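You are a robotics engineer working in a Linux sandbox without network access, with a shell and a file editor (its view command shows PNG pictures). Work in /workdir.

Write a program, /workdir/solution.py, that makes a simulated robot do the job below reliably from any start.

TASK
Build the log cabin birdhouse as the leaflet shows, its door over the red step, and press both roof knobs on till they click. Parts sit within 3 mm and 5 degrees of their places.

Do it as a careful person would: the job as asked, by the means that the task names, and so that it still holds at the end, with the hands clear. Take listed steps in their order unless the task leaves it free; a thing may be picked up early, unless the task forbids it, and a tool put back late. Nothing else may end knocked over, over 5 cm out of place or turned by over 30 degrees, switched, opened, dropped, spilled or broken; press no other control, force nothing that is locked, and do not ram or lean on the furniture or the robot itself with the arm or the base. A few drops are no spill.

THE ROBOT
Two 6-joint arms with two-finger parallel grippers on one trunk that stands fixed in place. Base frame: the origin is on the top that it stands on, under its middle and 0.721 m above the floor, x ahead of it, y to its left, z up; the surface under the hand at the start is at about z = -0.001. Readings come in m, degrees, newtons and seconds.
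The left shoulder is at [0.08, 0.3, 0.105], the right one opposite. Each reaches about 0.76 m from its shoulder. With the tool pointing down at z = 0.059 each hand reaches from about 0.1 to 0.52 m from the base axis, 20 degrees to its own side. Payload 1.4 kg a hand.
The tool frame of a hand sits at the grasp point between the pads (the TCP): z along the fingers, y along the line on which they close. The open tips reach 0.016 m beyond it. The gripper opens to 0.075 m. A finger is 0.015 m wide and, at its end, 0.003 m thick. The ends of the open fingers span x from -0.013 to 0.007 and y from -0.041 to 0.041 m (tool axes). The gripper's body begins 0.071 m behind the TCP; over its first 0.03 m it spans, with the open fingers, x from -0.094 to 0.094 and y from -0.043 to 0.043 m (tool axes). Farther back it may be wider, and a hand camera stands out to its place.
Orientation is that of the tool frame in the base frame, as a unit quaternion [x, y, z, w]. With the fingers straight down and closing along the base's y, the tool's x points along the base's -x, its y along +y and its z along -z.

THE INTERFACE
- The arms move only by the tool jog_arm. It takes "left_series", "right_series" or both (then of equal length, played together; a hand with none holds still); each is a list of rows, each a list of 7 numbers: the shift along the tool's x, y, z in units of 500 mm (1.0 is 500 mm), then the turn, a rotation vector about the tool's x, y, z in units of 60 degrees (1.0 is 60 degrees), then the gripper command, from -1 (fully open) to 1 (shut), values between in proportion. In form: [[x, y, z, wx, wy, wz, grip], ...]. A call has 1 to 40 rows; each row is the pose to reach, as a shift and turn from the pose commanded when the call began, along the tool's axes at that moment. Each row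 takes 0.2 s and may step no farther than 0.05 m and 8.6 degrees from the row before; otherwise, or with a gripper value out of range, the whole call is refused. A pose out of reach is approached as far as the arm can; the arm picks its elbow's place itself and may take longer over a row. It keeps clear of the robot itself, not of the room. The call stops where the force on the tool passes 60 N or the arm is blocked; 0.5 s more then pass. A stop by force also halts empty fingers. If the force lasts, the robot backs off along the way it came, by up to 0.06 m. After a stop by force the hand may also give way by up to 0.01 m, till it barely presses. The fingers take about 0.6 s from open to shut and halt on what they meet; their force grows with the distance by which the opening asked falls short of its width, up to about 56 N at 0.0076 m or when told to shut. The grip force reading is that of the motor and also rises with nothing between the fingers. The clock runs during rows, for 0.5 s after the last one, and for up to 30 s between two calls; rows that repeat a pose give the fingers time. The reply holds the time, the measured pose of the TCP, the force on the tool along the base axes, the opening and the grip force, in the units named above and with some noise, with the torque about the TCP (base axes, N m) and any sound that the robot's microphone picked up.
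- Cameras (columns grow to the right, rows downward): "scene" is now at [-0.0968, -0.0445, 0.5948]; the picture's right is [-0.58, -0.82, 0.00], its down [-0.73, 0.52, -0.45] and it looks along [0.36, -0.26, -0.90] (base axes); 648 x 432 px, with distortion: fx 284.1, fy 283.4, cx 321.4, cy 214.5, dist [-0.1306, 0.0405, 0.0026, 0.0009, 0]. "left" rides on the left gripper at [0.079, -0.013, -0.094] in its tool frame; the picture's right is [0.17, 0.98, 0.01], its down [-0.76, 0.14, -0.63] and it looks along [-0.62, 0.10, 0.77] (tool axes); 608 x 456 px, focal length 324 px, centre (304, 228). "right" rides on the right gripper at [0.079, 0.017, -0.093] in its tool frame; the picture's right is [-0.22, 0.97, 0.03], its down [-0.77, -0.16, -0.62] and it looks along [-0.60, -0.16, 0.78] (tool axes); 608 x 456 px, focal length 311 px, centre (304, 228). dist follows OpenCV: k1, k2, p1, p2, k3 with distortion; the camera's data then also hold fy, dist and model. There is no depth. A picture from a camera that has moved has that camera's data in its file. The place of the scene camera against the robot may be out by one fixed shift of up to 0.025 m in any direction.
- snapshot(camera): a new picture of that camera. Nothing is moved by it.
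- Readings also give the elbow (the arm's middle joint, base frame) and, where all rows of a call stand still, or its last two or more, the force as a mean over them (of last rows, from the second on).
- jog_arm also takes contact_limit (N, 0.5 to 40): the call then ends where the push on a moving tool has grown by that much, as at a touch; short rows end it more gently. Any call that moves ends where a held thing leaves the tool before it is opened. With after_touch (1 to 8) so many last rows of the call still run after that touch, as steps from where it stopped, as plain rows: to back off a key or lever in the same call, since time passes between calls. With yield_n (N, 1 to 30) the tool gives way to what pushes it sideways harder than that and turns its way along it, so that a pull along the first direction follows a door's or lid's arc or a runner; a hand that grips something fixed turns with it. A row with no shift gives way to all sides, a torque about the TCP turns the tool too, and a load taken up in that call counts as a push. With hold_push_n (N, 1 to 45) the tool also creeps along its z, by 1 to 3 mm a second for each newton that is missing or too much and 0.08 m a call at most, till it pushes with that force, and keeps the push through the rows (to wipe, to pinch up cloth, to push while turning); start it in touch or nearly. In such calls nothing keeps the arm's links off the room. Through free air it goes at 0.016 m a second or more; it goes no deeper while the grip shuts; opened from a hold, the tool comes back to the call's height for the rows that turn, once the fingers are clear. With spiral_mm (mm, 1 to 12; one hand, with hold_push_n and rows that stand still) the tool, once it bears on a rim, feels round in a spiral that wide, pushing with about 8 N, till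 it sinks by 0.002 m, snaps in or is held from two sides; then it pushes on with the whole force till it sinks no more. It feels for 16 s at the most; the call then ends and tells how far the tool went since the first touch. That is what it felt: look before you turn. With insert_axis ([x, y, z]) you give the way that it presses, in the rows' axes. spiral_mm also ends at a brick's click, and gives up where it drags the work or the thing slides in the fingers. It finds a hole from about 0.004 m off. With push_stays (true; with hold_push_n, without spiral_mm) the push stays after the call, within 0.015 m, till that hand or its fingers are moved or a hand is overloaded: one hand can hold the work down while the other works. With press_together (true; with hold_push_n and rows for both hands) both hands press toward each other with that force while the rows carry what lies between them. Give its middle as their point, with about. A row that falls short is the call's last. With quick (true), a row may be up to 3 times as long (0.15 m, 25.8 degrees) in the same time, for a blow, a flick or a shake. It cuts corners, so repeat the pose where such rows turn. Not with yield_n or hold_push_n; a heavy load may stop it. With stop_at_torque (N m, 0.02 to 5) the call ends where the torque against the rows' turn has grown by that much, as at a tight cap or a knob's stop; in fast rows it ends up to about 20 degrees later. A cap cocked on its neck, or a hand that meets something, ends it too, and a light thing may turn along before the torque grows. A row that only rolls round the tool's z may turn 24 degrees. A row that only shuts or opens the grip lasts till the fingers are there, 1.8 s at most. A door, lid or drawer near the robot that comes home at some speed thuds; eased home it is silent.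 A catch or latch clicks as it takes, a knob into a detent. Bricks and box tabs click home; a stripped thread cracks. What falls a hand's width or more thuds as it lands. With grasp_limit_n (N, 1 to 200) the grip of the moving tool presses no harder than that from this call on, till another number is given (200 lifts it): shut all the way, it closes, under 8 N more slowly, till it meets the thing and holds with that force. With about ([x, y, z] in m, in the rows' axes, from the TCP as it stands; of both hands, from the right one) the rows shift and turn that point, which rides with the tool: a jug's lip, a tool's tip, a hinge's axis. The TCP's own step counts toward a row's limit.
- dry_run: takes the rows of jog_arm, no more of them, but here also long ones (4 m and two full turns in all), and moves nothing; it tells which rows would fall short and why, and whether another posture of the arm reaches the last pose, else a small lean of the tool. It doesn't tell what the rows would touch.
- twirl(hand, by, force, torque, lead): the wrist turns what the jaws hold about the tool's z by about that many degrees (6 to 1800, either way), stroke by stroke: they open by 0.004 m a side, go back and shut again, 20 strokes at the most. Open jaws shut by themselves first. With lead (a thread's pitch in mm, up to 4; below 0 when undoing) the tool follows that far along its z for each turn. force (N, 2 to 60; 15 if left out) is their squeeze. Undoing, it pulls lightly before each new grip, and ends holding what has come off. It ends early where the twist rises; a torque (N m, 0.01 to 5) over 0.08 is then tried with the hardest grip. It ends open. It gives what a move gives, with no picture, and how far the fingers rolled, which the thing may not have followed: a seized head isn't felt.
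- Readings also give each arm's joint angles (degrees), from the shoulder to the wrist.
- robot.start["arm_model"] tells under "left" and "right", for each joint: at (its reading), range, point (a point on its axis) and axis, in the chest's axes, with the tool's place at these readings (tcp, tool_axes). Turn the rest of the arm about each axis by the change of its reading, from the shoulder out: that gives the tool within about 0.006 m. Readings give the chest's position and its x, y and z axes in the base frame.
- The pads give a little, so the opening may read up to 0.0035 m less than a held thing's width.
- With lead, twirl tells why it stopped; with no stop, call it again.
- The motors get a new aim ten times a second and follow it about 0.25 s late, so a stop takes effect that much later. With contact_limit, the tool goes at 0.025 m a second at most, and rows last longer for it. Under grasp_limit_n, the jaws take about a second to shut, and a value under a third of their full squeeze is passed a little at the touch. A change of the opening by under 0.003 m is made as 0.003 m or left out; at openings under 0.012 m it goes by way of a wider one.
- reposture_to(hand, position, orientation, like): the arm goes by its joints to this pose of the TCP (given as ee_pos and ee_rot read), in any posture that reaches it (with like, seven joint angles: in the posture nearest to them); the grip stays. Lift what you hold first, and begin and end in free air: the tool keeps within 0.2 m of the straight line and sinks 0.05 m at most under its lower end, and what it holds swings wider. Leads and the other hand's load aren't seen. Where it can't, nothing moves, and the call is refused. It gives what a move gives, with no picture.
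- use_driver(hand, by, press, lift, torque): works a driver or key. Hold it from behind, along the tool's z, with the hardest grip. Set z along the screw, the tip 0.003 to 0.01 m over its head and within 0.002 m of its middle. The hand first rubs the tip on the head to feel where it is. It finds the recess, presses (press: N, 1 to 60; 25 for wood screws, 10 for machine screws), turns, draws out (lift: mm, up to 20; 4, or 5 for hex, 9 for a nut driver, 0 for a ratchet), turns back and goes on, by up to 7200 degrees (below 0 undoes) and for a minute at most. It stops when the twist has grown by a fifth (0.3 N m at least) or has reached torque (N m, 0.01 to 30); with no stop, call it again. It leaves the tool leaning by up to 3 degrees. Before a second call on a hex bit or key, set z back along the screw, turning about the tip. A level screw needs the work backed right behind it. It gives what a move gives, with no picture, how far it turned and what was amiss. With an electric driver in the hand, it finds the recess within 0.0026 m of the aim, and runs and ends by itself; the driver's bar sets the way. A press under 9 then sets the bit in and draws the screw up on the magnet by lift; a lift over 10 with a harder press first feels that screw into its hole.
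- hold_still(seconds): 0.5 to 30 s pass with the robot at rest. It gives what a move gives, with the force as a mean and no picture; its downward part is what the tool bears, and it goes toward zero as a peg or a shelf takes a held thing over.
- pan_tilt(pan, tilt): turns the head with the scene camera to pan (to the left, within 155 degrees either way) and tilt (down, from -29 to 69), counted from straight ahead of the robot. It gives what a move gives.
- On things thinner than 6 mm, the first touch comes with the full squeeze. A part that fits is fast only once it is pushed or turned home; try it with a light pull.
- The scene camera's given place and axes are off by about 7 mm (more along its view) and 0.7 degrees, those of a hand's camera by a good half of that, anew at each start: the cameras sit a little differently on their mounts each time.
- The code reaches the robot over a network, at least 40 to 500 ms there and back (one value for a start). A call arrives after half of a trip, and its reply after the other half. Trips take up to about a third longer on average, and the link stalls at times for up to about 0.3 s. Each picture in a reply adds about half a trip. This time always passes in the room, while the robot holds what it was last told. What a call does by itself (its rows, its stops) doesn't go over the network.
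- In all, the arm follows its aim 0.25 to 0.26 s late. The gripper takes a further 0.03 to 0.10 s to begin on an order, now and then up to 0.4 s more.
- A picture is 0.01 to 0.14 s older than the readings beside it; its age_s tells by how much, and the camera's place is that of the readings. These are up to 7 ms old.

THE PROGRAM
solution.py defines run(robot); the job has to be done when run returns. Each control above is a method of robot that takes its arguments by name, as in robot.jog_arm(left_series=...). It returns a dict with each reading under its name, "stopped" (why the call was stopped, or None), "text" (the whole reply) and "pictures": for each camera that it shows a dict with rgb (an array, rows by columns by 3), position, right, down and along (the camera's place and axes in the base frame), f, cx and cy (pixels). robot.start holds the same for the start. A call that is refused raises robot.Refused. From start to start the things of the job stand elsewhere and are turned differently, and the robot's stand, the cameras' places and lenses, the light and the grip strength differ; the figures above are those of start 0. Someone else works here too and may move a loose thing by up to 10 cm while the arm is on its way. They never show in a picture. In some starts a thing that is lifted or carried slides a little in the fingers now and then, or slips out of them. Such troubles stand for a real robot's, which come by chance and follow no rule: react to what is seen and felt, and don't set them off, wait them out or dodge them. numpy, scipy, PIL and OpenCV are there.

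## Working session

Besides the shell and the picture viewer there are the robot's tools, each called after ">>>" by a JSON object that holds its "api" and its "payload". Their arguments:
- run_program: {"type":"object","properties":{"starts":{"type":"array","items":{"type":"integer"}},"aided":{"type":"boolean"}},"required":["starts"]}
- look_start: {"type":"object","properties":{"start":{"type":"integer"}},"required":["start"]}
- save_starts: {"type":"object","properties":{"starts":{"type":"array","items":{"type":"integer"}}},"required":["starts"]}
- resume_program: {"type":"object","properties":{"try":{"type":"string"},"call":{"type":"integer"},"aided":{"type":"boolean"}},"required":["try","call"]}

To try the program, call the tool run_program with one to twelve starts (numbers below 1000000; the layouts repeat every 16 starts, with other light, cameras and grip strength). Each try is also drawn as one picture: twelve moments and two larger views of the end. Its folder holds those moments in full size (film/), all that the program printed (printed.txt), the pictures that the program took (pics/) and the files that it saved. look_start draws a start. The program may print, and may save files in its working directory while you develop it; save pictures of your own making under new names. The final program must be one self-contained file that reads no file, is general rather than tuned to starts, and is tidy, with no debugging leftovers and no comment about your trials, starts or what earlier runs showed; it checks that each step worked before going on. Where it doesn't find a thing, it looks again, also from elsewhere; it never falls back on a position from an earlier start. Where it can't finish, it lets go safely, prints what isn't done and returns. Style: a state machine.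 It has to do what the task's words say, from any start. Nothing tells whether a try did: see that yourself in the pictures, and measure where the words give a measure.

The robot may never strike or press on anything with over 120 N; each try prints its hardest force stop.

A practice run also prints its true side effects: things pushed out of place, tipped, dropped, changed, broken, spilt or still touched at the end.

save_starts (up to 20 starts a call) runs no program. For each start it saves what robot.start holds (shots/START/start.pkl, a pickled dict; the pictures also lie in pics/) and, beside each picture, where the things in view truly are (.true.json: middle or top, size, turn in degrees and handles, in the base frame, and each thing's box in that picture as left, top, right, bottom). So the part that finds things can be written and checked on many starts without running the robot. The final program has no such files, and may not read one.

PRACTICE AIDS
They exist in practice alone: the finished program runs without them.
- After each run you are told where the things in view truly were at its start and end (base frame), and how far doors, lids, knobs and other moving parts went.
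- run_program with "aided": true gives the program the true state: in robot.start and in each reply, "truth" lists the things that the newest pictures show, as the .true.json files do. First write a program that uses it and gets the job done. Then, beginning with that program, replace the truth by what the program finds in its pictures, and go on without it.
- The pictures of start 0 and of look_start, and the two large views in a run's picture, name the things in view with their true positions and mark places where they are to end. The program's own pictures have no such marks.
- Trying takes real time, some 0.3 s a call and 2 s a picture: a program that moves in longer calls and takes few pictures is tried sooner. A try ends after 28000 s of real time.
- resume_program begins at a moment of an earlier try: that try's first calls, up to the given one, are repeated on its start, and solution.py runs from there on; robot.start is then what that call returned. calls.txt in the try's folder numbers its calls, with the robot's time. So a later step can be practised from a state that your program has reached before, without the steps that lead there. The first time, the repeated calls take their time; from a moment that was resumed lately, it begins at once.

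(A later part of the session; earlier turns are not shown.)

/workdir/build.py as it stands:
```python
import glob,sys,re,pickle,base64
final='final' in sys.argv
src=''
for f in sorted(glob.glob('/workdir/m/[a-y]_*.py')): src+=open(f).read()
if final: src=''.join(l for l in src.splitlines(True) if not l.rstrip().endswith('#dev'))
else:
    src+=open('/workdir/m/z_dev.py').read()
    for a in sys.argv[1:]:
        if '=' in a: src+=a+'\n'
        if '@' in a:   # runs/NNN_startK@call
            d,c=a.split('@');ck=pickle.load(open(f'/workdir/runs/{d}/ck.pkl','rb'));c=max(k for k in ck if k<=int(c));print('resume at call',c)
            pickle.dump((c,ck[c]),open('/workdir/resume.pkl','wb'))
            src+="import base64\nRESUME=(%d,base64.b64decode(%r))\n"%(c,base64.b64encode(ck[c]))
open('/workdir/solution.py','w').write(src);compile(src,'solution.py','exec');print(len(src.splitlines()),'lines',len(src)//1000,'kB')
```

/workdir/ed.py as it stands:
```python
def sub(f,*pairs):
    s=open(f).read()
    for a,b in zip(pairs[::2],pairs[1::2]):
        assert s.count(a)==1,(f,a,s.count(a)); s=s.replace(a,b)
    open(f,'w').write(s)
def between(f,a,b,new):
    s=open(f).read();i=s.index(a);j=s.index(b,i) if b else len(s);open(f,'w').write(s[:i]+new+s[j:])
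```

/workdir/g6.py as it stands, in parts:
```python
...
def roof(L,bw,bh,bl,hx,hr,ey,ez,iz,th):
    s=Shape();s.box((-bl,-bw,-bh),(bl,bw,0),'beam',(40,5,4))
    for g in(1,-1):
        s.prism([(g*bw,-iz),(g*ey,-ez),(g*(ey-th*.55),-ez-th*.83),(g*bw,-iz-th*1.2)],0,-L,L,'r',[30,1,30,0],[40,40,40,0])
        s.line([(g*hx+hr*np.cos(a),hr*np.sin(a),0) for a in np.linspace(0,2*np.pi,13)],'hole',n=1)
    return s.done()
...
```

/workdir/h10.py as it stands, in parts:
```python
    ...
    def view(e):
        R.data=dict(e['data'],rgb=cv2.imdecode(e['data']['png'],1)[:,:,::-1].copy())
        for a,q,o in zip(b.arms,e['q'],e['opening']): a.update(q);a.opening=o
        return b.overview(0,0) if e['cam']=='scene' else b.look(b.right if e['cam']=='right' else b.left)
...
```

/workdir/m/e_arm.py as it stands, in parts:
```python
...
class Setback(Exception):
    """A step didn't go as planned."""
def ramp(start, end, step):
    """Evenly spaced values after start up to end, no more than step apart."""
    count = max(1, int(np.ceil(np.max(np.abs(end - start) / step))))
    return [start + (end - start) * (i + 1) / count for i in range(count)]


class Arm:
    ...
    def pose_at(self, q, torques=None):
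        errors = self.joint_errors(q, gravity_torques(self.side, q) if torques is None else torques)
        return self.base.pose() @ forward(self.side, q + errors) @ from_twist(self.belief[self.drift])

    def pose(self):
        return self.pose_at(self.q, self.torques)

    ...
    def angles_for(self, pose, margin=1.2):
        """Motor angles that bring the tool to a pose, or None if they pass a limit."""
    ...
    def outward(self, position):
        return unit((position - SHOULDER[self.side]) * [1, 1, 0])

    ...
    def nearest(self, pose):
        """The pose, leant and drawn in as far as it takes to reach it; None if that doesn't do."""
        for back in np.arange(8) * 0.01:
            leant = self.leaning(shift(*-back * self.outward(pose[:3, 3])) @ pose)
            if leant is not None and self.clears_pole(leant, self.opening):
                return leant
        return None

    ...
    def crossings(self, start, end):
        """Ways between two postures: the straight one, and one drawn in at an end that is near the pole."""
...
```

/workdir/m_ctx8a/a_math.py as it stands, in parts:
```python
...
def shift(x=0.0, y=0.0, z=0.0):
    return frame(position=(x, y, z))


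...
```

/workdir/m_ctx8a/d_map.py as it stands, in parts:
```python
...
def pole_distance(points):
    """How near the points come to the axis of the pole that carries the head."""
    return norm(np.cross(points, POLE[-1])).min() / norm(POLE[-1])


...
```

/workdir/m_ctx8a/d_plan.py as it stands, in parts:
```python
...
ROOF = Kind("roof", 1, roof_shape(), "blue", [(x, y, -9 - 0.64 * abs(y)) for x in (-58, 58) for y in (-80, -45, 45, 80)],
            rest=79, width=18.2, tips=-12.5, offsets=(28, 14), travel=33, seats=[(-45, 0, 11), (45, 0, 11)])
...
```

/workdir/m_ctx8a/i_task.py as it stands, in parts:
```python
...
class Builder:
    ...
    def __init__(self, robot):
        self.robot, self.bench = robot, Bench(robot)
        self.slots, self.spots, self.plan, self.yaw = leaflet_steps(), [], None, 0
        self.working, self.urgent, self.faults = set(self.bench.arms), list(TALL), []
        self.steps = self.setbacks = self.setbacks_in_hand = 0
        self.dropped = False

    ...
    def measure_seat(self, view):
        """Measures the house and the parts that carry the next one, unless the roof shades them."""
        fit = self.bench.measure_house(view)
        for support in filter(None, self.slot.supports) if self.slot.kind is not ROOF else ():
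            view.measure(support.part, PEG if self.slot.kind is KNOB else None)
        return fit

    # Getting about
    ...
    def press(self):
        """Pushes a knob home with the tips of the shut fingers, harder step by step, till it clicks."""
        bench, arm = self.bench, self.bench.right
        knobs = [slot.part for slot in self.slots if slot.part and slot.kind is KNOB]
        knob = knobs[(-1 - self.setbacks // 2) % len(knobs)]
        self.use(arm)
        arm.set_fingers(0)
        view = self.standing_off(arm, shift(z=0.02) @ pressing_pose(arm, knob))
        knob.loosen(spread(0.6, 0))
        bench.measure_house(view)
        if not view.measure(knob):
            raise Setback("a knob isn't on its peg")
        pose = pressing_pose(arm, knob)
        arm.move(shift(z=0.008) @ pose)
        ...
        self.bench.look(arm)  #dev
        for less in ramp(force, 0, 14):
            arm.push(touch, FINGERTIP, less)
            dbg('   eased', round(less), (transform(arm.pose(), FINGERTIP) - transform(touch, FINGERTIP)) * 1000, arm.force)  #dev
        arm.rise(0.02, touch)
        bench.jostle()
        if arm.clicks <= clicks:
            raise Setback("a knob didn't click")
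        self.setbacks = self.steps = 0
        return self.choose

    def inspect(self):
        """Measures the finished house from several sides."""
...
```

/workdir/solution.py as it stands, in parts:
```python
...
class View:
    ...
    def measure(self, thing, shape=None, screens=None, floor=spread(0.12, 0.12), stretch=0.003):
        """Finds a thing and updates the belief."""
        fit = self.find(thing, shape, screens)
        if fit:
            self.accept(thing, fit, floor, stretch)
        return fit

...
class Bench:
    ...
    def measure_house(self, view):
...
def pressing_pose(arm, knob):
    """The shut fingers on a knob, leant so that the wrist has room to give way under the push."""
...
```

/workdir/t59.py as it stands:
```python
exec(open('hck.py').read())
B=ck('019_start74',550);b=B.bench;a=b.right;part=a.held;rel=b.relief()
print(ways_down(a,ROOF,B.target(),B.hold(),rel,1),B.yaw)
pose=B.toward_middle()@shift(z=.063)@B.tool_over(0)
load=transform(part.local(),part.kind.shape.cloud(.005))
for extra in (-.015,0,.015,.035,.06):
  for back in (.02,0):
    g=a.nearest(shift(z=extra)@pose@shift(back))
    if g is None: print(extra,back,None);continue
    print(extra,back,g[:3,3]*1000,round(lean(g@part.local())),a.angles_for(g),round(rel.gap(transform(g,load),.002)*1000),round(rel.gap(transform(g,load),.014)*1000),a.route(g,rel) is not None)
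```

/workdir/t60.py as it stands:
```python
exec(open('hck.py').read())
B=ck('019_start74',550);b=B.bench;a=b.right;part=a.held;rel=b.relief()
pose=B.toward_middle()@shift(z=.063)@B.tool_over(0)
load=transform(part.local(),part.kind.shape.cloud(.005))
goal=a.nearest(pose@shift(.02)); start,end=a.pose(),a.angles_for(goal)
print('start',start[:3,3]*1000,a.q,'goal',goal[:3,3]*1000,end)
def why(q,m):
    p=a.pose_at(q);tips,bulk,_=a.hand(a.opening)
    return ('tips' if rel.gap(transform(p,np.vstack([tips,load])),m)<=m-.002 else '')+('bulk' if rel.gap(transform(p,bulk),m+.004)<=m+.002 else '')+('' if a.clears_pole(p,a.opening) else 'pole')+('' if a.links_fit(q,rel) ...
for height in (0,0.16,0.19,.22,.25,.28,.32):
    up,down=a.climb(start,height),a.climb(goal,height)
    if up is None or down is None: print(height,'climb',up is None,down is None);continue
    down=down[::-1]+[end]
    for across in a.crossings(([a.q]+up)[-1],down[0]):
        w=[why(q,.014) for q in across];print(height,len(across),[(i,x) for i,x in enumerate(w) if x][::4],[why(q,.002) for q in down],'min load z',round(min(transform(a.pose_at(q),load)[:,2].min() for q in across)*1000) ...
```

```bash
cd /workdir && cp m_ctx8a/e_arm.py m/e_arm.py && python - <<'EOF'
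from ed import *
between('m/e_arm.py','    def crossings(','    # Moving','''    def crossings(self, start, end):
        """Ways between two postures: straight, drawn in at an end that is near the pole, and endwise for the roof."""
        steps = np.array([1.5, 1.5, 2, 3, 3, 5])
        yield ramp(start, end, steps)
        ends = self.pose_at(start), self.pose_at(end)
        vias = [shift(*-0.1 * self.outward(pose[:3, 3])) @ pose for pose in ends if pole_distance(pose[:3, 3]) < 0.2]
        if self.held and self.held.kind is ROOF:
            vias += [shift(*way * ends[1][:2, X]) @ ends[1] for way in (-0.16, 0.16)]
        for via in map(self.nearest, vias):
            if via is not None:
                yield ramp(start, self.angles_for(via), steps) + ramp(self.angles_for(via), end, steps)

''')
EOF
python build.py && time python t59.py && python t60.py
```

```text
2583 lines 128 kB
at 550 recover
[(np.float64(0.8478409960125806), 0)] 0
-0.015 0.02 [ 256.1 -193.5  217.2] 2 [  8.6 -18.9 102.2  86.6  75.7 116.7] 18 15 False
-0.015 0 [ 251.4 -212.4  212.4] 3 [  2.4 -21.  104.8  86.7  74.9 110.5] 12 9 False
0 0.02 [ 256.1 -193.5  232.2] 5 [  7.5 -20.5 100.6  86.8  74.3 115.9] 28 22 False
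0 0 [ 251.4 -212.4  227.4] 7 [  1.  -22.9 103.5  86.6  73.1 109.3] 24 17 False
0.015 0.02 [ 256.1 -193.5  247.2] 9 [  6.2 -22.4  99.4  86.4  72.5 114.8] 38 31 False
0.015 0 [ 251.4 -212.4  242.4] 11 [ -0.5 -24.7 102.1  86.4  71.2 108. ] 36 27 False
0.035 0.02 [ 256.1 -193.5  267.2] 15 [  4.3 -24.7  97.9  85.5  69.9 113.5] 51 41 False
0.035 0 [ 251.4 -212.4  262.4] 16 [ -2.7 -26.8 100.5  85.9  68.2 106.4] 47 35 False
0.06 0.02 [ 256.1 -193.5  292.2] 19 [  2.6 -25.3  93.9  86.4  67.5 112.5] 69 56 False
0.06 0 [ 251.4 -212.4  287.4] 22 [ -5.4 -28.5  97.7  85.7  64.6 104.7] 54 46 False
at 550 recover
start [  38.8 -549.   108.3] [-86.   14.7  93.6  80.7  95.4 -18.7] goal [ 256.1 -193.5  232.2] [  7.5 -20.5 100.6  86.8  74.3 115.9]
0 63 [(39, 'tips'), (43, 'tips'), (47, 'tips'), (51, 'tips'), (55, 'tips'), (59, 'tips')] [''] min load z 26
0 72 [(28, 'tips'), (32, 'tips'), (36, 'tips'), (40, 'tips'), (44, 'tips'), (48, 'tips'), (52, 'tips'), (56, 'tips'), (60, 'tips')] [''] min load z 27
0.16 62 [(38, 'tips'), (42, 'tips'), (46, 'tips'), (50, 'tips'), (54, 'tips'), (58, 'tips')] [''] min load z 70
0.16 68 [(24, 'tips'), (28, 'tips'), (32, 'tips'), (36, 'tips'), (40, 'tips'), (44, 'tips'), (48, 'tips'), (52, 'tips'), (56, 'tips')] [''] min load z 72
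0.19 62 [(39, 'tips'), (43, 'tips'), (47, 'tips'), (51, 'tips'), (55, 'tips')] [''] min load z 89
0.19 64 [(20, 'tips'), (24, 'tips'), (28, 'tips'), (32, 'tips'), (36, 'tips'), (40, 'tips'), (44, 'tips'), (48, 'tips'), (52, 'tips')] [''] min load z 90
0.22 61 [(39, 'tips'), (43, 'tips'), (47, 'tips'), (51, 'tips'), (55, 'tips')] [''] min load z 110
0.22 62 [(19, 'tips'), (23, 'tips'), (27, 'tips'), (31, 'tips'), (35, 'tips'), (39, 'tips'), (43, 'tips'), (47, 'tips'), (51, 'tips')] [''] min load z 98
0.25 59 [(38, 'tips'), (42, 'tips'), (46, 'tips'), (50, 'tips')] ['', '', ''] min load z 126
0.25 63 [(16, 'tips'), (20, 'tips'), (24, 'tips'), (28, 'tips'), (32, 'tips'), (36, 'tips'), (40, 'tips')] ['', '', ''] min load z 106
0.28 57 [(37, 'tips'), (41, 'tips'), (45, 'tips')] ['', '', '', '', ''] min load z 145
0.32 climb True False
real	0m9.248s
user	0m9.419s
sys	0m0.024s
```

```bash
cd /workdir && cp m_ctx8a/e_arm.py m/e_arm.py && python - <<'EOF'
from ed import *
between('m/e_arm.py','    def crossings(','    # Moving','''    def crossings(self, start, end):
        """Ways between two postures: straight, drawn in at an end that is near the pole, and turning a load first."""
        steps = np.array([1.5, 1.5, 2, 3, 3, 5])
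        yield ramp(start, end, steps)
        for pose in (self.pose_at(start), self.pose_at(end)):
            via = self.nearest(shift(*-0.1 * self.outward(pose[:3, 3])) @ pose) if pole_distance(pose[:3, 3]) < 0.2 else None
            if via is not None:
                yield ramp(start, self.angles_for(via), steps) + ramp(self.angles_for(via), end, steps)
        if self.held:
            via = np.r_[(2 * start[0] + end[0]) / 3, end[1:]]
            yield ramp(start, via, steps) + ramp(via, end, steps)

''')
EOF
python build.py && time python t59.py && python t60.py
```

```text
2583 lines 128 kB
at 550 recover
[(np.float64(0.8478409960125806), 0)] 0
-0.015 0.02 [ 256.1 -193.5  217.2] 2 [  8.6 -18.9 102.2  86.6  75.7 116.7] 18 15 False
-0.015 0 [ 251.4 -212.4  212.4] 3 [  2.4 -21.  104.8  86.7  74.9 110.5] 12 9 False
0 0.02 [ 256.1 -193.5  232.2] 5 [  7.5 -20.5 100.6  86.8  74.3 115.9] 28 22 False
0 0 [ 251.4 -212.4  227.4] 7 [  1.  -22.9 103.5  86.6  73.1 109.3] 24 17 False
0.015 0.02 [ 256.1 -193.5  247.2] 9 [  6.2 -22.4  99.4  86.4  72.5 114.8] 38 31 False
0.015 0 [ 251.4 -212.4  242.4] 11 [ -0.5 -24.7 102.1  86.4  71.2 108. ] 36 27 False
0.035 0.02 [ 256.1 -193.5  267.2] 15 [  4.3 -24.7  97.9  85.5  69.9 113.5] 51 41 False
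0.035 0 [ 251.4 -212.4  262.4] 16 [ -2.7 -26.8 100.5  85.9  68.2 106.4] 47 35 False
0.06 0.02 [ 256.1 -193.5  292.2] 19 [  2.6 -25.3  93.9  86.4  67.5 112.5] 69 56 False
0.06 0 [ 251.4 -212.4  287.4] 22 [ -5.4 -28.5  97.7  85.7  64.6 104.7] 54 46 False
at 550 recover
start [  38.8 -549.   108.3] [-86.   14.7  93.6  80.7  95.4 -18.7] goal [ 256.1 -193.5  232.2] [  7.5 -20.5 100.6  86.8  74.3 115.9]
0 63 [(39, 'tips'), (43, 'tips'), (47, 'tips'), (51, 'tips'), (55, 'tips'), (59, 'tips')] [''] min load z 26
0 69 [(31, 'tips'), (35, 'tips'), (39, 'tips'), (43, 'tips'), (47, 'tips'), (51, 'tips'), (55, 'tips'), (59, 'tips')] [''] min load z 29
0.16 62 [(38, 'tips'), (42, 'tips'), (46, 'tips'), (50, 'tips'), (54, 'tips'), (58, 'tips')] [''] min load z 70
0.16 69 [(30, 'tips'), (34, 'tips'), (38, 'tips'), (42, 'tips'), (46, 'tips'), (50, 'tips'), (54, 'tips'), (58, 'tips'), (62, 'tips')] [''] min load z 71
0.19 62 [(39, 'tips'), (43, 'tips'), (47, 'tips'), (51, 'tips'), (55, 'tips')] [''] min load z 89
0.19 68 [(30, 'tips'), (34, 'tips'), (38, 'tips'), (42, 'tips'), (46, 'tips'), (50, 'tips'), (54, 'tips'), (58, 'tips')] [''] min load z 89
0.22 61 [(39, 'tips'), (43, 'tips'), (47, 'tips'), (51, 'tips'), (55, 'tips')] [''] min load z 110
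0.22 68 [(29, 'tips'), (33, 'tips'), (37, 'tips'), (41, 'tips'), (45, 'tips'), (49, 'tips'), (53, 'tips'), (57, 'tips'), (61, 'tips')] [''] min load z 111
0.25 59 [(38, 'tips'), (42, 'tips'), (46, 'tips'), (50, 'tips')] ['', '', ''] min load z 126
0.25 67 [(32, 'tips'), (36, 'tips'), (40, 'tips'), (44, 'tips'), (48, 'tips'), (52, 'tips'), (56, 'tips')] ['', '', ''] min load z 124
0.28 57 [(37, 'tips'), (41, 'tips'), (45, 'tips')] ['', '', '', '', ''] min load z 145
0.28 64 [(32, 'tips'), (36, 'tips'), (40, 'tips')] ['', '', '', '', ''] min load z 143
0.32 climb True False
real	0m4.993s
user	0m5.161s
sys	0m0.036s
```

```bash
cd /workdir && cp m_ctx8a/e_arm.py m/e_arm.py && python - <<'EOF'
from ed import *
between('m/e_arm.py','    def crossings(','    # Moving','''    def crossings(self, start, end):
        """Ways between two postures: straight, drawn in at an end that is near the pole, and endwise for the roof."""
        steps = np.array([1.5, 1.5, 2, 3, 3, 5])
        yield ramp(start, end, steps)
        ends = self.pose_at(start), self.pose_at(end)
        vias = [shift(*-0.1 * self.outward(pose[:3, 3])) @ pose for pose in ends if pole_distance(pose[:3, 3]) < 0.2]
        if self.held and self.held.kind is ROOF:
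            vias += [shift(*way * ends[1][:2, X]) @ ends[1] for way in (-0.12, 0.12)]
        for via in map(self.nearest, vias):
            if via is not None:
                yield ramp(start, self.angles_for(via), steps) + ramp(self.angles_for(via), end, steps)

''')
EOF
python build.py && time python t59.py
```

```text
2583 lines 128 kB
at 550 recover
[(np.float64(0.8478409960125806), 0)] 0
-0.015 0.02 [ 256.1 -193.5  217.2] 2 [  8.6 -18.9 102.2  86.6  75.7 116.7] 18 15 False
-0.015 0 [ 251.4 -212.4  212.4] 3 [  2.4 -21.  104.8  86.7  74.9 110.5] 12 9 False
0 0.02 [ 256.1 -193.5  232.2] 5 [  7.5 -20.5 100.6  86.8  74.3 115.9] 28 22 False
0 0 [ 251.4 -212.4  227.4] 7 [  1.  -22.9 103.5  86.6  73.1 109.3] 24 17 False
0.015 0.02 [ 256.1 -193.5  247.2] 9 [  6.2 -22.4  99.4  86.4  72.5 114.8] 38 31 False
0.015 0 [ 251.4 -212.4  242.4] 11 [ -0.5 -24.7 102.1  86.4  71.2 108. ] 36 27 False
0.035 0.02 [ 256.1 -193.5  267.2] 15 [  4.3 -24.7  97.9  85.5  69.9 113.5] 51 41 False
0.035 0 [ 251.4 -212.4  262.4] 16 [ -2.7 -26.8 100.5  85.9  68.2 106.4] 47 35 False
0.06 0.02 [ 256.1 -193.5  292.2] 19 [  2.6 -25.3  93.9  86.4  67.5 112.5] 69 56 False
0.06 0 [ 251.4 -212.4  287.4] 22 [ -5.4 -28.5  97.7  85.7  64.6 104.7] 54 46 False
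real	0m8.985s
user	0m9.155s
sys	0m0.032s
```

```bash
cd /workdir && cp m_ctx8a/e_arm.py m/e_arm.py && python - <<'EOF'
from ed import *
sub('m/i_task.py','self.steps = self.setbacks = self.setbacks_in_hand = 0','self.steps = self.setbacks = self.setbacks_in_hand = self.vain_presses = 0',
'''        knob = knobs[(-1 - self.setbacks // 2) % len(knobs)]
''','''        knob = knobs[(-1 - self.vain_presses // 2) % len(knobs)]
''',
'''        bench.measure_house(view)
        if not view.measure(knob):
            raise Setback("a knob isn't on its peg")
        pose = pressing_pose(arm, knob)
''','''        house_seen = bench.measure_house(view)
        if not view.measure(knob) and (self.vain_presses or not house_seen):
            raise Setback("a knob can't be seen on its peg")
        self.vain_presses += 1
        pose = pressing_pose(arm, knob)
''',
'''        self.setbacks = self.steps = 0
        return self.choose

    def inspect''','''        self.setbacks = self.steps = self.vain_presses = 0
        return self.choose

    def inspect''',
'''harder step by step, till it clicks."""''','''harder step by step, till it clicks.

        That is the knob set on last; if it stays silent twice, the other one may be the loose one.
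        """''')
EOF
python build.py final && python -m pyflakes solution.py 2>/dev/null | head; grep -n "dbg\|dev_\|#dev\|name_of" solution.py | head; awk 'length>130' solution.py | wc -l; grep -n "^\s*#" solution.py | head -40
```

```text
2415 lines 116 kB
0
21:# ------------------------------------------------------------------------------------ poses
91:# ------------------------------------------------------------------------------- kinematics
145:# ----------------------------------------------------------------------------------- shapes
419:# ----------------------------------------------------------------------------------- vision
649:# -------------------------------------------------------------------------------------- map
863:# --------------------------------------------------------------------------- the parts' list
935:# ------------------------------------------------------------------------------------- arms
974:    # Readings and the model
1033:    # Planning
1118:    # Moving
1275:# ------------------------------------------------------------------------ finding loose things
1378:# -------------------------------------------------------------------------------- the bench
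1420:    # What is known
1469:    # Taking pictures
1495:    # Reading pictures
1647:# --------------------------------------------------------------------------------- planning
1865:# ---------------------------------------------------------------------------- state machine
1896:    # The house
1919:    # Getting about
1992:    # States that look round
2101:    # States that build
2359:    # States for when things go wrong, and the last one
```

```bash
cd /workdir && ls runs/019_start74 runs/019_start74/film | head -40; ls runs | grep -v "^0[01][0-9]_start" ; ls *.py | tr '\n' ' '; df -h . | tail -1
```

```text
runs/019_start74:
calls.txt
ck.pkl
dbg.txt
film
film.png
pics
printed.txt
solution.py
trace.pkl
truth.pkl

runs/019_start74/film:
00_0s.png
01_27s.png
02_88s.png
03_136s.png
04_195s.png
05_268s.png
06_412s.png
07_571s.png
08_705s.png
09_827s.png
10_1019s.png
11_1111s.png
build.py collect.py dv.py e80.py ed.py fake.py g1.py g2.py g3.py g4.py g5.py g6.py h1.py h10.py h11.py h12.py h13.py h14.py h15.py h16.py h17.py h2.py h3.py h4.py h5.py h6.py h7.py h8.py h9.py hck.py hfall.py k1.py k2.py k3.py k4.py k5.py mont.py sol_011.py solution.py t1.py t2.py t20.py t21.py t22.py t23.py t24.py t25.py t26.py t27.py t28.py t3.py t4.py t40.py t41.py t42.py t5.py t50.py t51.py t52.py t53.py t54.py t55.py t56.py t57.py t58.py t59.py t6.py t60.py t7.py t8.py t9.py tap.py tdrop.py tg.py tk.py ts.py tsl.py tt.py tv.py tw.py /dev/vda        252G  5.4G   76G   7% /
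```

```bash
cd /workdir && python build.py CAP=5000
```

```text
2585 lines 128 kB
```

>>> {"api": "run_program", "payload": {"starts": [76,77,78,79,80,81,82,83,84,85,86,87], "aided": true}}

```text
start 76: the program ran to its end; ended at 879 s after 686 calls; force stops 0; side effects: none; picture: runs/020_start76/film.png
truly, at the start (base frame, m): birdhouse floor middle [0.322, -0.202, 0.01], turned 171.0 degrees; long log middle [0.393, -0.623, 0.013], turned -4.0 degrees; long log middle [0.398, -0.583, 0.013], turned -7.0 degrees; short log middle [0.417, -0.058, 0.013], turned -13.0 degrees; short log middle [0.413, -0.004, 0.013], turned 5.0 degrees; long log middle [0.384, -0.531, 0.013], turned -15.0 degrees; long log middle [0.397, -0.491, 0.013], turned -19.0 degrees; short log middle [0.418, 0.045, 0.013], turned -1.0 degrees; short log middle [0.423, 0.103, 0.013], turned -7.0 degrees; long log middle [0.404, -0.434, 0.013], turned 179.0 degrees; long log middle [0.406, -0.379, 0.013], turned -2.0 degrees; short log middle [0.427, 0.142, 0.013], turned -6.0 degrees; short log middle [0.427, 0.18, 0.013], turned -2.0 degrees; door gable middle [0.289, 0.032, 0.051], turned -96.0 degrees; plain gable middle [0.219, 0.051, 0.051], turned -102.0 degrees; birdhouse roof middle [0.119, -0.521, 0.04], turned 34.0 degrees
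truly, at the end (base frame, m): birdhouse floor middle [0.322, -0.202, 0.01], turned 171.0 degrees; short log middle [0.263, -0.209, 0.033], turned 81.0 degrees; long log middle [0.313, -0.263, 0.043], turned -9.0 degrees; long log middle [0.327, -0.174, 0.023], turned -9.0 degrees; long log middle [0.327, -0.174, 0.043], turned 171.0 degrees; long log middle [0.313, -0.263, 0.023], turned -9.0 degrees; short log middle [0.262, -0.209, 0.073], turned -99.0 degrees; short log middle [0.377, -0.227, 0.073], turned 81.0 degrees; birdhouse roof middle [0.319, -0.218, 0.118], turned -9.0 degrees; roof knob middle [0.312, -0.262, 0.168], turned -152.0 degrees; roof knob middle [0.326, -0.174, 0.168], turned -177.0 degrees; roof tray middle [0.308, -0.496, 0.004], turned 87.0 degrees
carry: stopped in row 5 (right hand): the held thing left the tool; the commanded pose is now the measured one
The birdhouse is built and both knobs have clicked.
final 17 worst short log 1 [-1.4, 0.9, 0.5] 
placed 17 pictures 120 real 1303 cpu 118 sim 877.4

start 77: the program ran to its end; ended at 912 s after 732 calls; force stops 0; side effects: none; picture: runs/020_start77/film.png
truly, at the start (base frame, m): birdhouse floor middle [0.398, -0.323, 0.009], turned -12.0 degrees; long log middle [0.271, -0.775, 0.012], turned -13.0 degrees; long log middle [0.275, -0.738, 0.012], turned -13.0 degrees; short log middle [0.483, -0.179, 0.012], turned -2.0 degrees; short log middle [0.482, -0.125, 0.012], turned -8.0 degrees; long log middle [0.303, -0.689, 0.012], turned 158.0 degrees; long log middle [0.314, -0.643, 0.012], turned 160.0 degrees; short log middle [0.47, -0.083, 0.012], turned -9.0 degrees; short log middle [0.5, -0.036, 0.012], turned -4.0 degrees; long log middle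 [0.324, -0.602, 0.012], turned -25.0 degrees; long log middle [0.332, -0.551, 0.012], turned -33.0 degrees; short log middle [0.502, 0.028, 0.012], turned 159.0 degrees; short log middle [0.522, 0.075, 0.012], turned -11.0 degrees; door gable middle [0.361, -0.069, 0.05], turned -105.0 degrees; plain gable middle [0.286, -0.072, 0.05], turned -98.0 degrees; birdhouse roof middle [0.06, -0.601, 0.039], turned 157.0 degrees
truly, at the end (base frame, m): birdhouse floor middle [0.399, -0.323, 0.009], turned -12.0 degrees; long log middle [0.41, -0.263, 0.062], turned -11.0 degrees; short log middle [0.345, -0.296, 0.032], turned 79.0 degrees; short log middle [0.459, -0.318, 0.032], turned 79.0 degrees; long log middle [0.411, -0.262, 0.042], turned 169.0 degrees; long log middle [0.393, -0.351, 0.042], turned 169.0 degrees; short log middle [0.345, -0.295, 0.052], turned 78.0 degrees; short log middle [0.458, -0.318, 0.052], turned 78.0 degrees; long log middle [0.41, -0.263, 0.022], turned -11.0 degrees; long log middle [0.393, -0.351, 0.022], turned -11.0 degrees; short log middle [0.458, -0.319, 0.072], turned 78.0 degrees; birdhouse roof middle [0.401, -0.308, 0.117], turned -11.0 degrees; roof knob middle [0.409, -0.263, 0.167], turned -165.0 degrees; roof knob middle [0.392, -0.352, 0.167], turned 44.0 degrees; roof tray middle [0.217, -0.632, 0.003], turned 74.0 degrees
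approach: the arm fell short
grasp: the fingers missed the short log
The birdhouse is built and both knobs have clicked.
final 16 worst plain gable [-2.7, -0.2, 0.5] 
placed 17 pictures 118 real 1304 cpu 113 sim 910.4

start 78: the program ran to its end; ended at 1136 s after 797 calls; force stops 0; side effects: none; picture: runs/020_start78/film.png
truly, at the start (base frame, m): birdhouse floor middle [0.329, -0.191, 0.004], turned 115.0 degrees; long log middle [0.542, -0.583, 0.007], turned 19.0 degrees; long log middle [0.521, -0.537, 0.007], turned 18.0 degrees; short log middle [0.407, 0.005, 0.007], turned 18.0 degrees; short log middle [0.391, 0.036, 0.007], turned 18.0 degrees; long log middle [0.506, -0.491, 0.007], turned -153.0 degrees; long log middle [0.49, -0.444, 0.007], turned 17.0 degrees; short log middle [0.37, 0.094, 0.007], turned 19.0 degrees; short log middle [0.363, 0.131, 0.007], turned 14.0 degrees; long log middle [0.479, -0.407, 0.007], turned 15.0 degrees; long log middle [0.449, -0.359, 0.007], turned 23.0 degrees; short log middle [0.322, 0.175, 0.007], turned 19.0 degrees; short log middle [0.337, 0.216, 0.007], turned 16.0 degrees; door gable middle [0.194, 0.013, 0.045], turned 102.0 degrees; plain gable middle [0.261, 0.038, 0.045], turned -75.0 degrees; birdhouse roof middle [0.324, -0.51, 0.036], turned -67.0 degrees
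truly, at the end (base frame, m): birdhouse floor middle [0.329, -0.191, 0.004], turned 115.0 degrees; long log middle [0.275, -0.217, 0.056], turned -65.0 degrees; short log middle [0.34, -0.251, 0.027], turned 26.0 degrees; short log middle [0.289, -0.146, 0.027], turned 25.0 degrees; long log middle [0.275, -0.218, 0.037], turned 116.0 degrees; short log middle [0.29, -0.146, 0.046], turned 26.0 degrees; short log middle [0.34, -0.25, 0.046], turned 25.0 degrees; long log middle [0.355, -0.179, 0.017], turned -64.0 degrees; long log middle [0.274, -0.218, 0.017], turned -64.0 degrees; short log middle [0.339, -0.25, 0.066], turned 25.0 degrees; short log middle [0.29, -0.145, 0.066], turned 25.0 degrees; plain gable middle [0.273, -0.217, 0.114], turned 115.0 degrees; birdhouse roof middle [0.314, -0.198, 0.112], turned -65.0 degrees; roof knob middle [0.355, -0.178, 0.161], turned 139.0 degrees; roof knob middle [0.273, -0.217, 0.161], turned 6.0 degrees; roof tray middle [0.411, -0.497, -0.003], turned 108.0 degrees
seat: the gable doesn't go in
The birdhouse is built and both knobs have clicked.
final 17 worst long log 4 [-1.6, -0.6, 0.5] 
placed 17 pictures 128 real 1632 cpu 116 sim 1134.0

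start 79: the program ran to its end; ended at 1074 s after 700 calls; force stops 0; side effects: none; picture: runs/020_start79/film.png
truly, at the start (base frame, m): birdhouse floor middle [0.272, -0.334, 0.004], turned 74.0 degrees; long log middle [0.214, -0.766, 0.007], turned -14.0 degrees; long log middle [0.229, -0.723, 0.007], turned 163.0 degrees; short log middle [0.361, -0.154, 0.007], turned -11.0 degrees; short log middle [0.363, -0.116, 0.007], turned -14.0 degrees; long log middle [0.233, -0.665, 0.007], turned -6.0 degrees; long log middle [0.257, -0.616, 0.007], turned 178.0 degrees; short log middle [0.368, -0.077, 0.007], turned -11.0 degrees; short log middle [0.391, -0.017, 0.007], turned -13.0 degrees; long log middle [0.254, -0.573, 0.007], turned -2.0 degrees; long log middle [0.263, -0.511, 0.007], turned -13.0 degrees; short log middle [0.397, 0.026, 0.007], turned -14.0 degrees; short log middle [0.409, 0.074, 0.007], turned 169.0 degrees; door gable middle [0.254, -0.05, 0.045], turned -99.0 degrees; plain gable middle [0.178, -0.048, 0.045], turned -101.0 degrees; birdhouse roof middle [0.001, -0.536, 0.034], turned 150.0 degrees
truly, at the end (base frame, m): birdhouse floor middle [0.272, -0.334, 0.004], turned 74.0 degrees; long log middle [0.213, -0.317, 0.057], turned -106.0 degrees; long log middle [0.213, -0.317, 0.017], turned -106.0 degrees; short log middle [0.24, -0.386, 0.027], turned -16.0 degrees; short log middle [0.24, -0.386, 0.047], turned -16.0 degrees; long log middle [0.213, -0.318, 0.037], turned -106.0 degrees; short log middle [0.273, -0.275, 0.047], turned -16.0 degrees; short log middle [0.273, -0.275, 0.027], turned -16.0 degrees; short log middle [0.24, -0.386, 0.067], turned -16.0 degrees; short log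 middle [0.272, -0.274, 0.067], turned -16.0 degrees; plain gable middle [0.212, -0.317, 0.115], turned -106.0 degrees; birdhouse roof middle [0.255, -0.329, 0.112], turned -107.0 degrees; roof knob middle [0.299, -0.342, 0.162], turned 94.0 degrees; roof knob middle [0.212, -0.317, 0.162], turned -43.0 degrees; roof tray middle [0.162, -0.62, -0.002], turned 77.0 degrees
survey: the arm fell short
recover: the arm fell short
The birdhouse is built and both knobs have clicked.
final 17 worst roof [0.1, 1.7, 0.0] 
placed 17 pictures 118 real 1475 cpu 106 sim 1072.0

start 80: the program ran to its end; ended at 858 s after 651 calls; force stops 0; side effects: none; picture: runs/020_start80/film.png
truly, at the start (base frame, m): birdhouse floor middle [0.267, -0.264, 0.012], turned 87.0 degrees; long log middle [0.204, -0.695, 0.014], turned 171.0 degrees; long log middle [0.213, -0.651, 0.014], turned -2.0 degrees; short log middle [0.364, -0.127, 0.014], turned -9.0 degrees; short log middle [0.377, -0.072, 0.014], turned -2.0 degrees; long log middle [0.222, -0.61, 0.014], turned -6.0 degrees; long log middle [0.216, -0.547, 0.014], turned -9.0 degrees; short log middle [0.377, -0.031, 0.014], turned -7.0 degrees; short log middle [0.381, 0.031, 0.014], turned -9.0 degrees; long log middle [0.235, -0.505, 0.014], turned 176.0 degrees; long log middle [0.217, -0.459, 0.014], turned -11.0 degrees; short log middle [0.399, 0.067, 0.014], turned 167.0 degrees; short log middle [0.396, 0.114, 0.014], turned -7.0 degrees; door gable middle [0.261, -0.028, 0.053], turned -98.0 degrees; plain gable middle [0.185, -0.024, 0.053], turned -102.0 degrees; birdhouse roof middle [0.036, -0.574, 0.044], turned -99.0 degrees
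truly, at the end (base frame, m): birdhouse floor middle [0.266, -0.264, 0.012], turned 87.0 degrees; long log middle [0.296, -0.266, 0.064], turned -94.0 degrees; long log middle [0.206, -0.26, 0.064], turned 86.0 degrees; short log middle [0.254, -0.205, 0.034], turned -3.0 degrees; short log middle [0.247, -0.321, 0.034], turned -3.0 degrees; long log middle [0.206, -0.261, 0.044], turned 86.0 degrees; long log middle [0.295, -0.266, 0.044], turned 86.0 degrees; short log middle [0.247, -0.321, 0.054], turned -3.0 degrees; short log middle [0.255, -0.205, 0.054], turned -4.0 degrees; long log middle [0.206, -0.26, 0.025], turned -93.0 degrees; long log middle [0.295, -0.265, 0.025], turned 87.0 degrees; short log middle [0.247, -0.32, 0.074], turned -4.0 degrees; short log middle [0.255, -0.205, 0.074], turned 176.0 degrees; door gable middle [0.296, -0.265, 0.122], turned -93.0 degrees; plain gable middle [0.206, -0.26, 0.122], turned -93.0 degrees; birdhouse roof middle [0.25, -0.262, 0.119], turned -93.0 degrees
The birdhouse is built and both knobs have clicked.
final 15 worst short log 4 [0.3, -1.9, -0.5] 
placed 17 pictures 116 real 1236 cpu 113 sim 856.5

start 81: the program ran to its end; ended at 797 s after 636 calls; force stops 0; side effects: none; picture: runs/020_start81/film.png
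truly, at the start (base frame, m): birdhouse floor middle [0.19, -0.484, 0.004], turned 130.0 degrees; long log middle [-0.084, -0.809, 0.006], turned -44.0 degrees; long log middle [-0.061, -0.776, 0.006], turned -46.0 degrees; short log middle [0.327, -0.346, 0.006], turned -35.0 degrees; short log middle [0.361, -0.309, 0.006], turned -47.0 degrees; long log middle [-0.037, -0.736, 0.006], turned -39.0 degrees; long log middle [-0.014, -0.678, 0.006], turned -32.0 degrees; short log middle [0.385, -0.244, 0.006], turned -48.0 degrees; short log middle [0.425, -0.225, 0.006], turned -43.0 degrees; long log middle [0.027, -0.659, 0.006], turned 146.0 degrees; long log middle [0.054, -0.613, 0.006], turned -32.0 degrees; short log middle [0.448, -0.19, 0.006], turned -48.0 degrees; short log middle [0.484, -0.141, 0.006], turned -38.0 degrees; door gable middle [0.262, -0.192, 0.045], turned -148.0 degrees; plain gable middle [0.215, -0.157, 0.045], turned -134.0 degrees; birdhouse roof middle [-0.2, -0.599, 0.036], turned 157.0 degrees
truly, at the end (base frame, m): birdhouse floor middle [0.19, -0.484, 0.004], turned 130.0 degrees; short log middle [0.14, -0.451, 0.026], turned -140.0 degrees; long log middle [0.144, -0.525, 0.036], turned -50.0 degrees; long log middle [0.143, -0.524, 0.017], turned 130.0 degrees; birdhouse roof middle [0.18, -0.495, 0.112], turned 130.0 degrees; roof knob middle [0.213, -0.466, 0.161], turned 19.0 degrees; roof knob middle [0.144, -0.525, 0.161], turned -165.0 degrees; gable tray middle [0.347, -0.188, -0.003], turned 49.0 degrees; roof tray middle [-0.091, -0.662, -0.003], turned 53.0 degrees
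The birdhouse is built and both knobs have clicked.
final 15 worst roof [-2.0, -1.3, 0.0] 
placed 17 pictures 116 real 1213 cpu 130 sim 795.6

start 82: the program ran to its end; ended at 978 s after 666 calls; force stops 0; side effects: none; picture: runs/020_start82/film.png
truly, at the start (base frame, m): birdhouse floor middle [0.359, -0.253, 0.01], turned 97.0 degrees; long log middle [0.328, -0.7, 0.013], turned -173.0 degrees; long log middle [0.312, -0.652, 0.013], turned -2.0 degrees; short log middle [0.396, -0.081, 0.013], turned -14.0 degrees; short log middle [0.397, -0.04, 0.013], turned -9.0 degrees; long log middle [0.315, -0.605, 0.013], turned 5.0 degrees; long log middle [0.33, -0.554, 0.013], turned -1.0 degrees; short log middle [0.41, 0.005, 0.013], turned -14.0 degrees; short log middle [0.393, 0.054, 0.013], turned -8.0 degrees; long log middle [0.312, -0.508, 0.013], turned 176.0 degrees; long log middle [0.323, -0.452, 0.013], turned -10.0 degrees; short log middle [0.414, 0.105, 0.013], turned 5.0 degrees; short log middle [0.425, 0.143, 0.013], turned 1.0 degrees; door gable middle [0.267, -0.013, 0.051], turned -93.0 degrees; plain gable middle [0.204, -0.003, 0.051], turned -86.0 degrees; birdhouse roof middle [0.057, -0.623, 0.039], turned 172.0 degrees
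truly, at the end (base frame, m): birdhouse floor middle [0.359, -0.253, 0.01], turned 97.0 degrees; long log middle [0.299, -0.259, 0.062], turned 96.0 degrees; long log middle [0.299, -0.26, 0.043], turned 97.0 degrees; short log middle [0.351, -0.313, 0.033], turned 6.0 degrees; short log middle [0.337, -0.197, 0.033], turned 7.0 degrees; short log middle [0.35, -0.312, 0.053], turned 7.0 degrees; short log middle [0.337, -0.196, 0.053], turned 6.0 degrees; long log middle [0.299, -0.261, 0.023], turned -83.0 degrees; short log middle [0.35, -0.312, 0.072], turned 7.0 degrees; short log middle [0.337, -0.197, 0.072], turned 7.0 degrees; plain gable middle [0.299, -0.26, 0.12], turned -83.0 degrees; birdhouse roof middle [0.344, -0.256, 0.118], turned -83.0 degrees; roof knob middle [0.299, -0.26, 0.168], turned -117.0 degrees; roof knob middle [0.389, -0.25, 0.168], turned 154.0 degrees; roof tray middle [0.238, -0.576, 0.003], turned 89.0 degrees; birdhouse leaflet middle [-0.15, -0.28, 0.13], turned 70.0 degrees
The birdhouse is built and both knobs have clicked.
final 17 worst short log 4 [1.3, -1.1, 0.5] 
placed 17 pictures 116 real 1390 cpu 122 sim 976.2

start 83: the program ran to its end; ended at 1057 s after 766 calls; force stops 0; side effects: none; picture: runs/020_start83/film.png
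truly, at the start (base frame, m): birdhouse floor middle [0.334, -0.283, 0.012], turned 83.0 degrees; long log middle [0.355, -0.756, 0.015], turned -8.0 degrees; long log middle [0.359, -0.704, 0.015], turned -3.0 degrees; short log middle [0.433, -0.134, 0.015], turned -7.0 degrees; short log middle [0.437, -0.072, 0.015], turned -3.0 degrees; long log middle [0.373, -0.638, 0.015], turned -13.0 degrees; long log middle [0.373, -0.602, 0.015], turned 168.0 degrees; short log middle [0.448, -0.021, 0.015], turned 3.0 degrees; short log middle [0.444, 0.021, 0.015], turned -1.0 degrees; long log middle [0.386, -0.551, 0.015], turned -13.0 degrees; long log middle [0.375, -0.511, 0.015], turned -11.0 degrees; short log middle [0.428, 0.07, 0.015], turned 8.0 degrees; short log middle [0.426, 0.133, 0.015], turned -1.0 degrees; door gable middle [0.322, -0.062, 0.053], turned -107.0 degrees; plain gable middle [0.242, -0.059, 0.053], turned -89.0 degrees; birdhouse roof middle [0.173, -0.679, 0.042], turned 81.0 degrees
truly, at the end (base frame, m): birdhouse floor middle [0.335, -0.283, 0.012], turned 83.0 degrees; long log middle [0.274, -0.276, 0.065], turned 82.0 degrees; short log middle [0.311, -0.339, 0.035], turned -7.0 degrees; short log middle [0.327, -0.224, 0.035], turned -8.0 degrees; long log middle [0.274, -0.276, 0.045], turned 83.0 degrees; short log middle [0.311, -0.339, 0.055], turned -8.0 degrees; short log middle [0.326, -0.224, 0.055], turned -8.0 degrees; long log middle [0.274, -0.275, 0.025], turned 82.0 degrees; short log middle [0.311, -0.339, 0.075], turned -7.0 degrees; short log middle [0.326, -0.224, 0.075], turned -7.0 degrees; plain gable middle [0.274, -0.276, 0.122], turned -98.0 degrees; birdhouse roof middle [0.319, -0.282, 0.12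], turned 82.0 degrees; roof knob middle [0.274, -0.276, 0.17], turned -69.0 degrees; roof knob middle [0.363, -0.288, 0.17], turned 163.0 degrees; roof tray middle [0.287, -0.609, 0.006], turned 79.0 degrees; birdhouse leaflet middle [-0.14, -0.302, 0.132], turned 85.0 degrees
carry: stopped in row 9 (right hand): the held thing left the tool; the commanded pose is now the measured one
The birdhouse is built and both knobs have clicked.
final 17 worst long log 3 [-1.6, 0.6, 0.5] 
placed 17 pictures 131 real 1556 cpu 181 sim 1055.5

start 84: the program ran to its end; ended at 864 s after 684 calls; force stops 0; side effects: none; picture: runs/020_start84/film.png
truly, at the start (base frame, m): birdhouse floor middle [0.25, -0.458, 0.009], turned -29.0 degrees; long log middle [0.059, -0.859, 0.012], turned -28.0 degrees; long log middle [0.096, -0.808, 0.012], turned -29.0 degrees; short log middle [0.382, -0.352, 0.012], turned -37.0 degrees; short log middle [0.419, -0.318, 0.012], turned -31.0 degrees; long log middle [0.12, -0.765, 0.012], turned -28.0 degrees; long log middle [0.126, -0.717, 0.012], turned -19.0 degrees; short log middle [0.429, -0.26, 0.012], turned -46.0 degrees; short log middle [0.471, -0.224, 0.012], turned -30.0 degrees; long log middle [0.146, -0.664, 0.012], turned -23.0 degrees; long log middle [0.192, -0.628, 0.012], turned -26.0 degrees; short log middle [0.509, -0.195, 0.012], turned -27.0 degrees; short log middle [0.524, -0.14, 0.012], turned -34.0 degrees; door gable middle [0.324, -0.208, 0.05], turned -140.0 degrees; plain gable middle [0.262, -0.174, 0.05], turned 48.0 degrees; birdhouse roof middle [-0.115, -0.617, 0.038], turned -19.0 degrees
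truly, at the end (base frame, m): birdhouse floor middle [0.25, -0.458, 0.009], turned -29.0 degrees; long log middle [0.279, -0.405, 0.061], turned 151.0 degrees; short log middle [0.207, -0.415, 0.032], turned -119.0 degrees; short log middle [0.309, -0.472, 0.032], turned -119.0 degrees; long log middle [0.279, -0.404, 0.042], turned -29.0 degrees; short log middle [0.308, -0.472, 0.052], turned -119.0 degrees; long log middle [0.28, -0.405, 0.022], turned -29.0 degrees; short log middle [0.308, -0.472, 0.071], turned -119.0 degrees; birdhouse roof middle [0.258, -0.443, 0.117], turned -29.0 degrees; roof knob middle [0.236, -0.483, 0.166], turned -40.0 degrees; roof knob middle [0.28, -0.404, 0.166], turned 115.0 degrees; roof tray middle [0.052, -0.699, 0.002], turned 61.0 degrees; gable tray middle [0.388, -0.205, 0.002], turned 54.0 degrees
The birdhouse is built and both knobs have clicked.
final 16 worst short log 3 [-0.8, -0.6, 0.5] 
placed 17 pictures 118 real 1329 cpu 128 sim 862.3

start 85: the program ran to its end; ended at 1151 s after 809 calls; force stops 0; side effects: none; picture: runs/020_start85/film.png
truly, at the start (base frame, m): birdhouse floor middle [0.357, -0.211, 0.009], turned 89.0 degrees; long log middle [0.448, -0.628, 0.012], turned 11.0 degrees; long log middle [0.442, -0.565, 0.012], turned 7.0 degrees; short log middle [0.408, -0.021, 0.012], turned 6.0 degrees; short log middle [0.397, 0.027, 0.012], turned -3.0 degrees; long log middle [0.428, -0.523, 0.012], turned 12.0 degrees; long log middle [0.419, -0.475, 0.012], turned 19.0 degrees; short log middle [0.394, 0.069, 0.012], turned -3.0 degrees; short log middle [0.396, 0.125, 0.012], turned 6.0 degrees; long log middle [0.395, -0.434, 0.012], turned 20.0 degrees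; long log middle [0.388, -0.382, 0.012], turned -166.0 degrees; short log middle [0.402, 0.175, 0.012], turned 7.0 degrees; short log middle [0.406, 0.224, 0.012], turned -177.0 degrees; door gable middle [0.292, 0.062, 0.05], turned -97.0 degrees; plain gable middle [0.223, 0.049, 0.05], turned -99.0 degrees; birdhouse roof middle [0.256, -0.611, 0.039], turned 99.0 degrees
truly, at the end (base frame, m): birdhouse floor middle [0.357, -0.211, 0.009], turned 89.0 degrees; long log middle [0.295, -0.211, 0.062], turned 88.0 degrees; long log middle [0.385, -0.213, 0.042], turned 88.0 degrees; short log middle [0.339, -0.269, 0.032], turned -1.0 degrees; short log middle [0.342, -0.153, 0.032], turned -1.0 degrees; long log middle [0.295, -0.21, 0.042], turned 89.0 degrees; short log middle [0.342, -0.153, 0.072], turned -1.0 degrees; short log middle [0.338, -0.27, 0.052], turned -1.0 degrees; long log middle [0.296, -0.211, 0.022], turned 89.0 degrees; long log middle [0.386, -0.212, 0.022], turned -91.0 degrees; short log middle [0.339, -0.269, 0.072], turned -1.0 degrees; short log middle [0.342, -0.154, 0.052], turned 179.0 degrees; plain gable middle [0.296, -0.21, 0.12], turned -91.0 degrees; birdhouse roof middle [0.341, -0.211, 0.117], turned 89.0 degrees; roof knob middle [0.296, -0.21, 0.167], turned -150.0 degrees; roof knob middle [0.386, -0.212, 0.167], turned -47.0 degrees
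The birdhouse is built and both knobs have clicked.
final 17 worst short log 3 [-1.3, 2.0, 0.5] 
placed 17 pictures 129 real 1601 cpu 134 sim 1148.9

start 86: the program ran to its end; ended at 1059 s after 700 calls; force stops 0; side effects: none; picture: runs/020_start86/film.png
truly, at the start (base frame, m): birdhouse floor middle [0.272, -0.216, 0.011], turned 105.0 degrees; long log middle [0.384, -0.647, 0.014], turned -8.0 degrees; long log middle [0.395, -0.595, 0.014], turned -2.0 degrees; short log middle [0.358, -0.046, 0.014], turned 6.0 degrees; short log middle [0.355, 0.006, 0.014], turned 179.0 degrees; long log middle [0.384, -0.555, 0.014], turned -3.0 degrees; long log middle [0.396, -0.519, 0.014], turned -5.0 degrees; short log middle [0.372, 0.062, 0.014], turned 12.0 degrees; short log middle [0.355, 0.12, 0.014], turned 2.0 degrees; long log middle [0.405, -0.471, 0.014], turned 1.0 degrees; long log middle [0.378, -0.427, 0.014], turned 3.0 degrees; short log middle [0.354, 0.158, 0.014], turned 5.0 degrees; short log middle [0.334, 0.196, 0.014], turned 0.0 degrees; door gable middle [0.176, 0.009, 0.052], turned -92.0 degrees; plain gable middle [0.25, 0.026, 0.052], turned -86.0 degrees; birdhouse roof middle [0.152, -0.546, 0.04], turned 12.0 degrees
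truly, at the end (base frame, m): birdhouse floor middle [0.273, -0.216, 0.011], turned 105.0 degrees; long log middle [0.214, -0.232, 0.063], turned 104.0 degrees; short log middle [0.272, -0.276, 0.034], turned 14.0 degrees; short log middle [0.272, -0.277, 0.054], turned -166.0 degrees; long log middle [0.214, -0.231, 0.044], turned 104.0 degrees; short log middle [0.243, -0.164, 0.034], turned 14.0 degrees; short log middle [0.243, -0.164, 0.054], turned 14.0 degrees; long log middle [0.214, -0.232, 0.024], turned 104.0 degrees; short log middle [0.244, -0.164, 0.073], turned 14.0 degrees; short log middle [0.272, -0.277, 0.073], turned 14.0 degrees; plain gable middle [0.215, -0.232, 0.121], turned -76.0 degrees; birdhouse roof middle [0.257, -0.221, 0.119], turned 105.0 degrees; roof knob middle [0.215, -0.232, 0.168], turned 3.0 degrees; roof knob middle [0.302, -0.21, 0.168], turned -78.0 degrees; roof tray middle [0.305, -0.531, 0.004], turned 88.0 degrees
The birdhouse is built and both knobs have clicked.
final 17 worst door gable [-1.7, -0.6, -0.5] 
placed 17 pictures 116 real 1479 cpu 100 sim 1057.2

start 87: the program ran to its end; ended at 895 s after 755 calls; force stops 0; side effects: none; picture: runs/020_start87/film.png
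truly, at the start (base frame, m): birdhouse floor middle [0.268, -0.261, 0.007], turned 174.0 degrees; long log middle [0.314, -0.706, 0.01], turned -179.0 degrees; long log middle [0.313, -0.657, 0.01], turned 2.0 degrees; short log middle [0.408, -0.088, 0.01], turned -3.0 degrees; short log middle [0.41, -0.039, 0.01], turned -2.0 degrees; long log middle [0.311, -0.608, 0.01], turned 3.0 degrees; long log middle [0.295, -0.55, 0.01], turned 14.0 degrees; short log middle [0.423, 0.016, 0.01], turned 18.0 degrees; short log middle [0.403, 0.062, 0.01], turned -176.0 degrees; long log middle [0.3, -0.496, 0.01], turned 2.0 degrees; long log middle [0.307, -0.462, 0.01], turned 3.0 degrees; short log middle [0.412, 0.104, 0.01], turned -2.0 degrees; short log middle [0.423, 0.153, 0.01], turned 1.0 degrees; door gable middle [0.27, 0.004, 0.048], turned -85.0 degrees; plain gable middle [0.209, -0.008, 0.048], turned -92.0 degrees; birdhouse roof middle [0.065, -0.56, 0.036], turned 159.0 degrees
truly, at the end (base frame, m): birdhouse floor middle [0.268, -0.261, 0.007], turned 174.0 degrees; long log middle [0.263, -0.322, 0.039], turned -6.0 degrees; short log middle [0.325, -0.283, 0.03], turned 84.0 degrees; short log middle [0.209, -0.271, 0.03], turned 84.0 degrees; long log middle [0.272, -0.232, 0.039], turned -6.0 degrees; long log middle [0.272, -0.231, 0.059], turned -6.0 degrees; short log middle [0.326, -0.283, 0.049], turned 84.0 degrees; short log middle [0.21, -0.27, 0.049], turned -96.0 degrees; long log middle [0.262, -0.322, 0.02], turned -6.0 degrees; long log middle [0.271, -0.232, 0.02], turned -6.0 degrees; short log middle [0.325, -0.282, 0.069], turned 84.0 degrees; short log middle [0.209, -0.271, 0.069], turned 84.0 degrees; birdhouse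 roof middle [0.267, -0.278, 0.115], turned -6.0 degrees; roof knob middle [0.272, -0.232, 0.164], turned -118.0 degrees; roof knob middle [0.262, -0.322, 0.164], turned 155.0 degrees; roof tray middle [0.219, -0.587, 0.0], turned 92.0 degrees
seat: the gable doesn't go in
seat: the gable doesn't go in
The birdhouse is built and both knobs have clicked.
final 17 worst short log 3 [-2.0, -0.2, -0.5] 
placed 17 pictures 135 real 1410 cpu 128 sim 893.5
```

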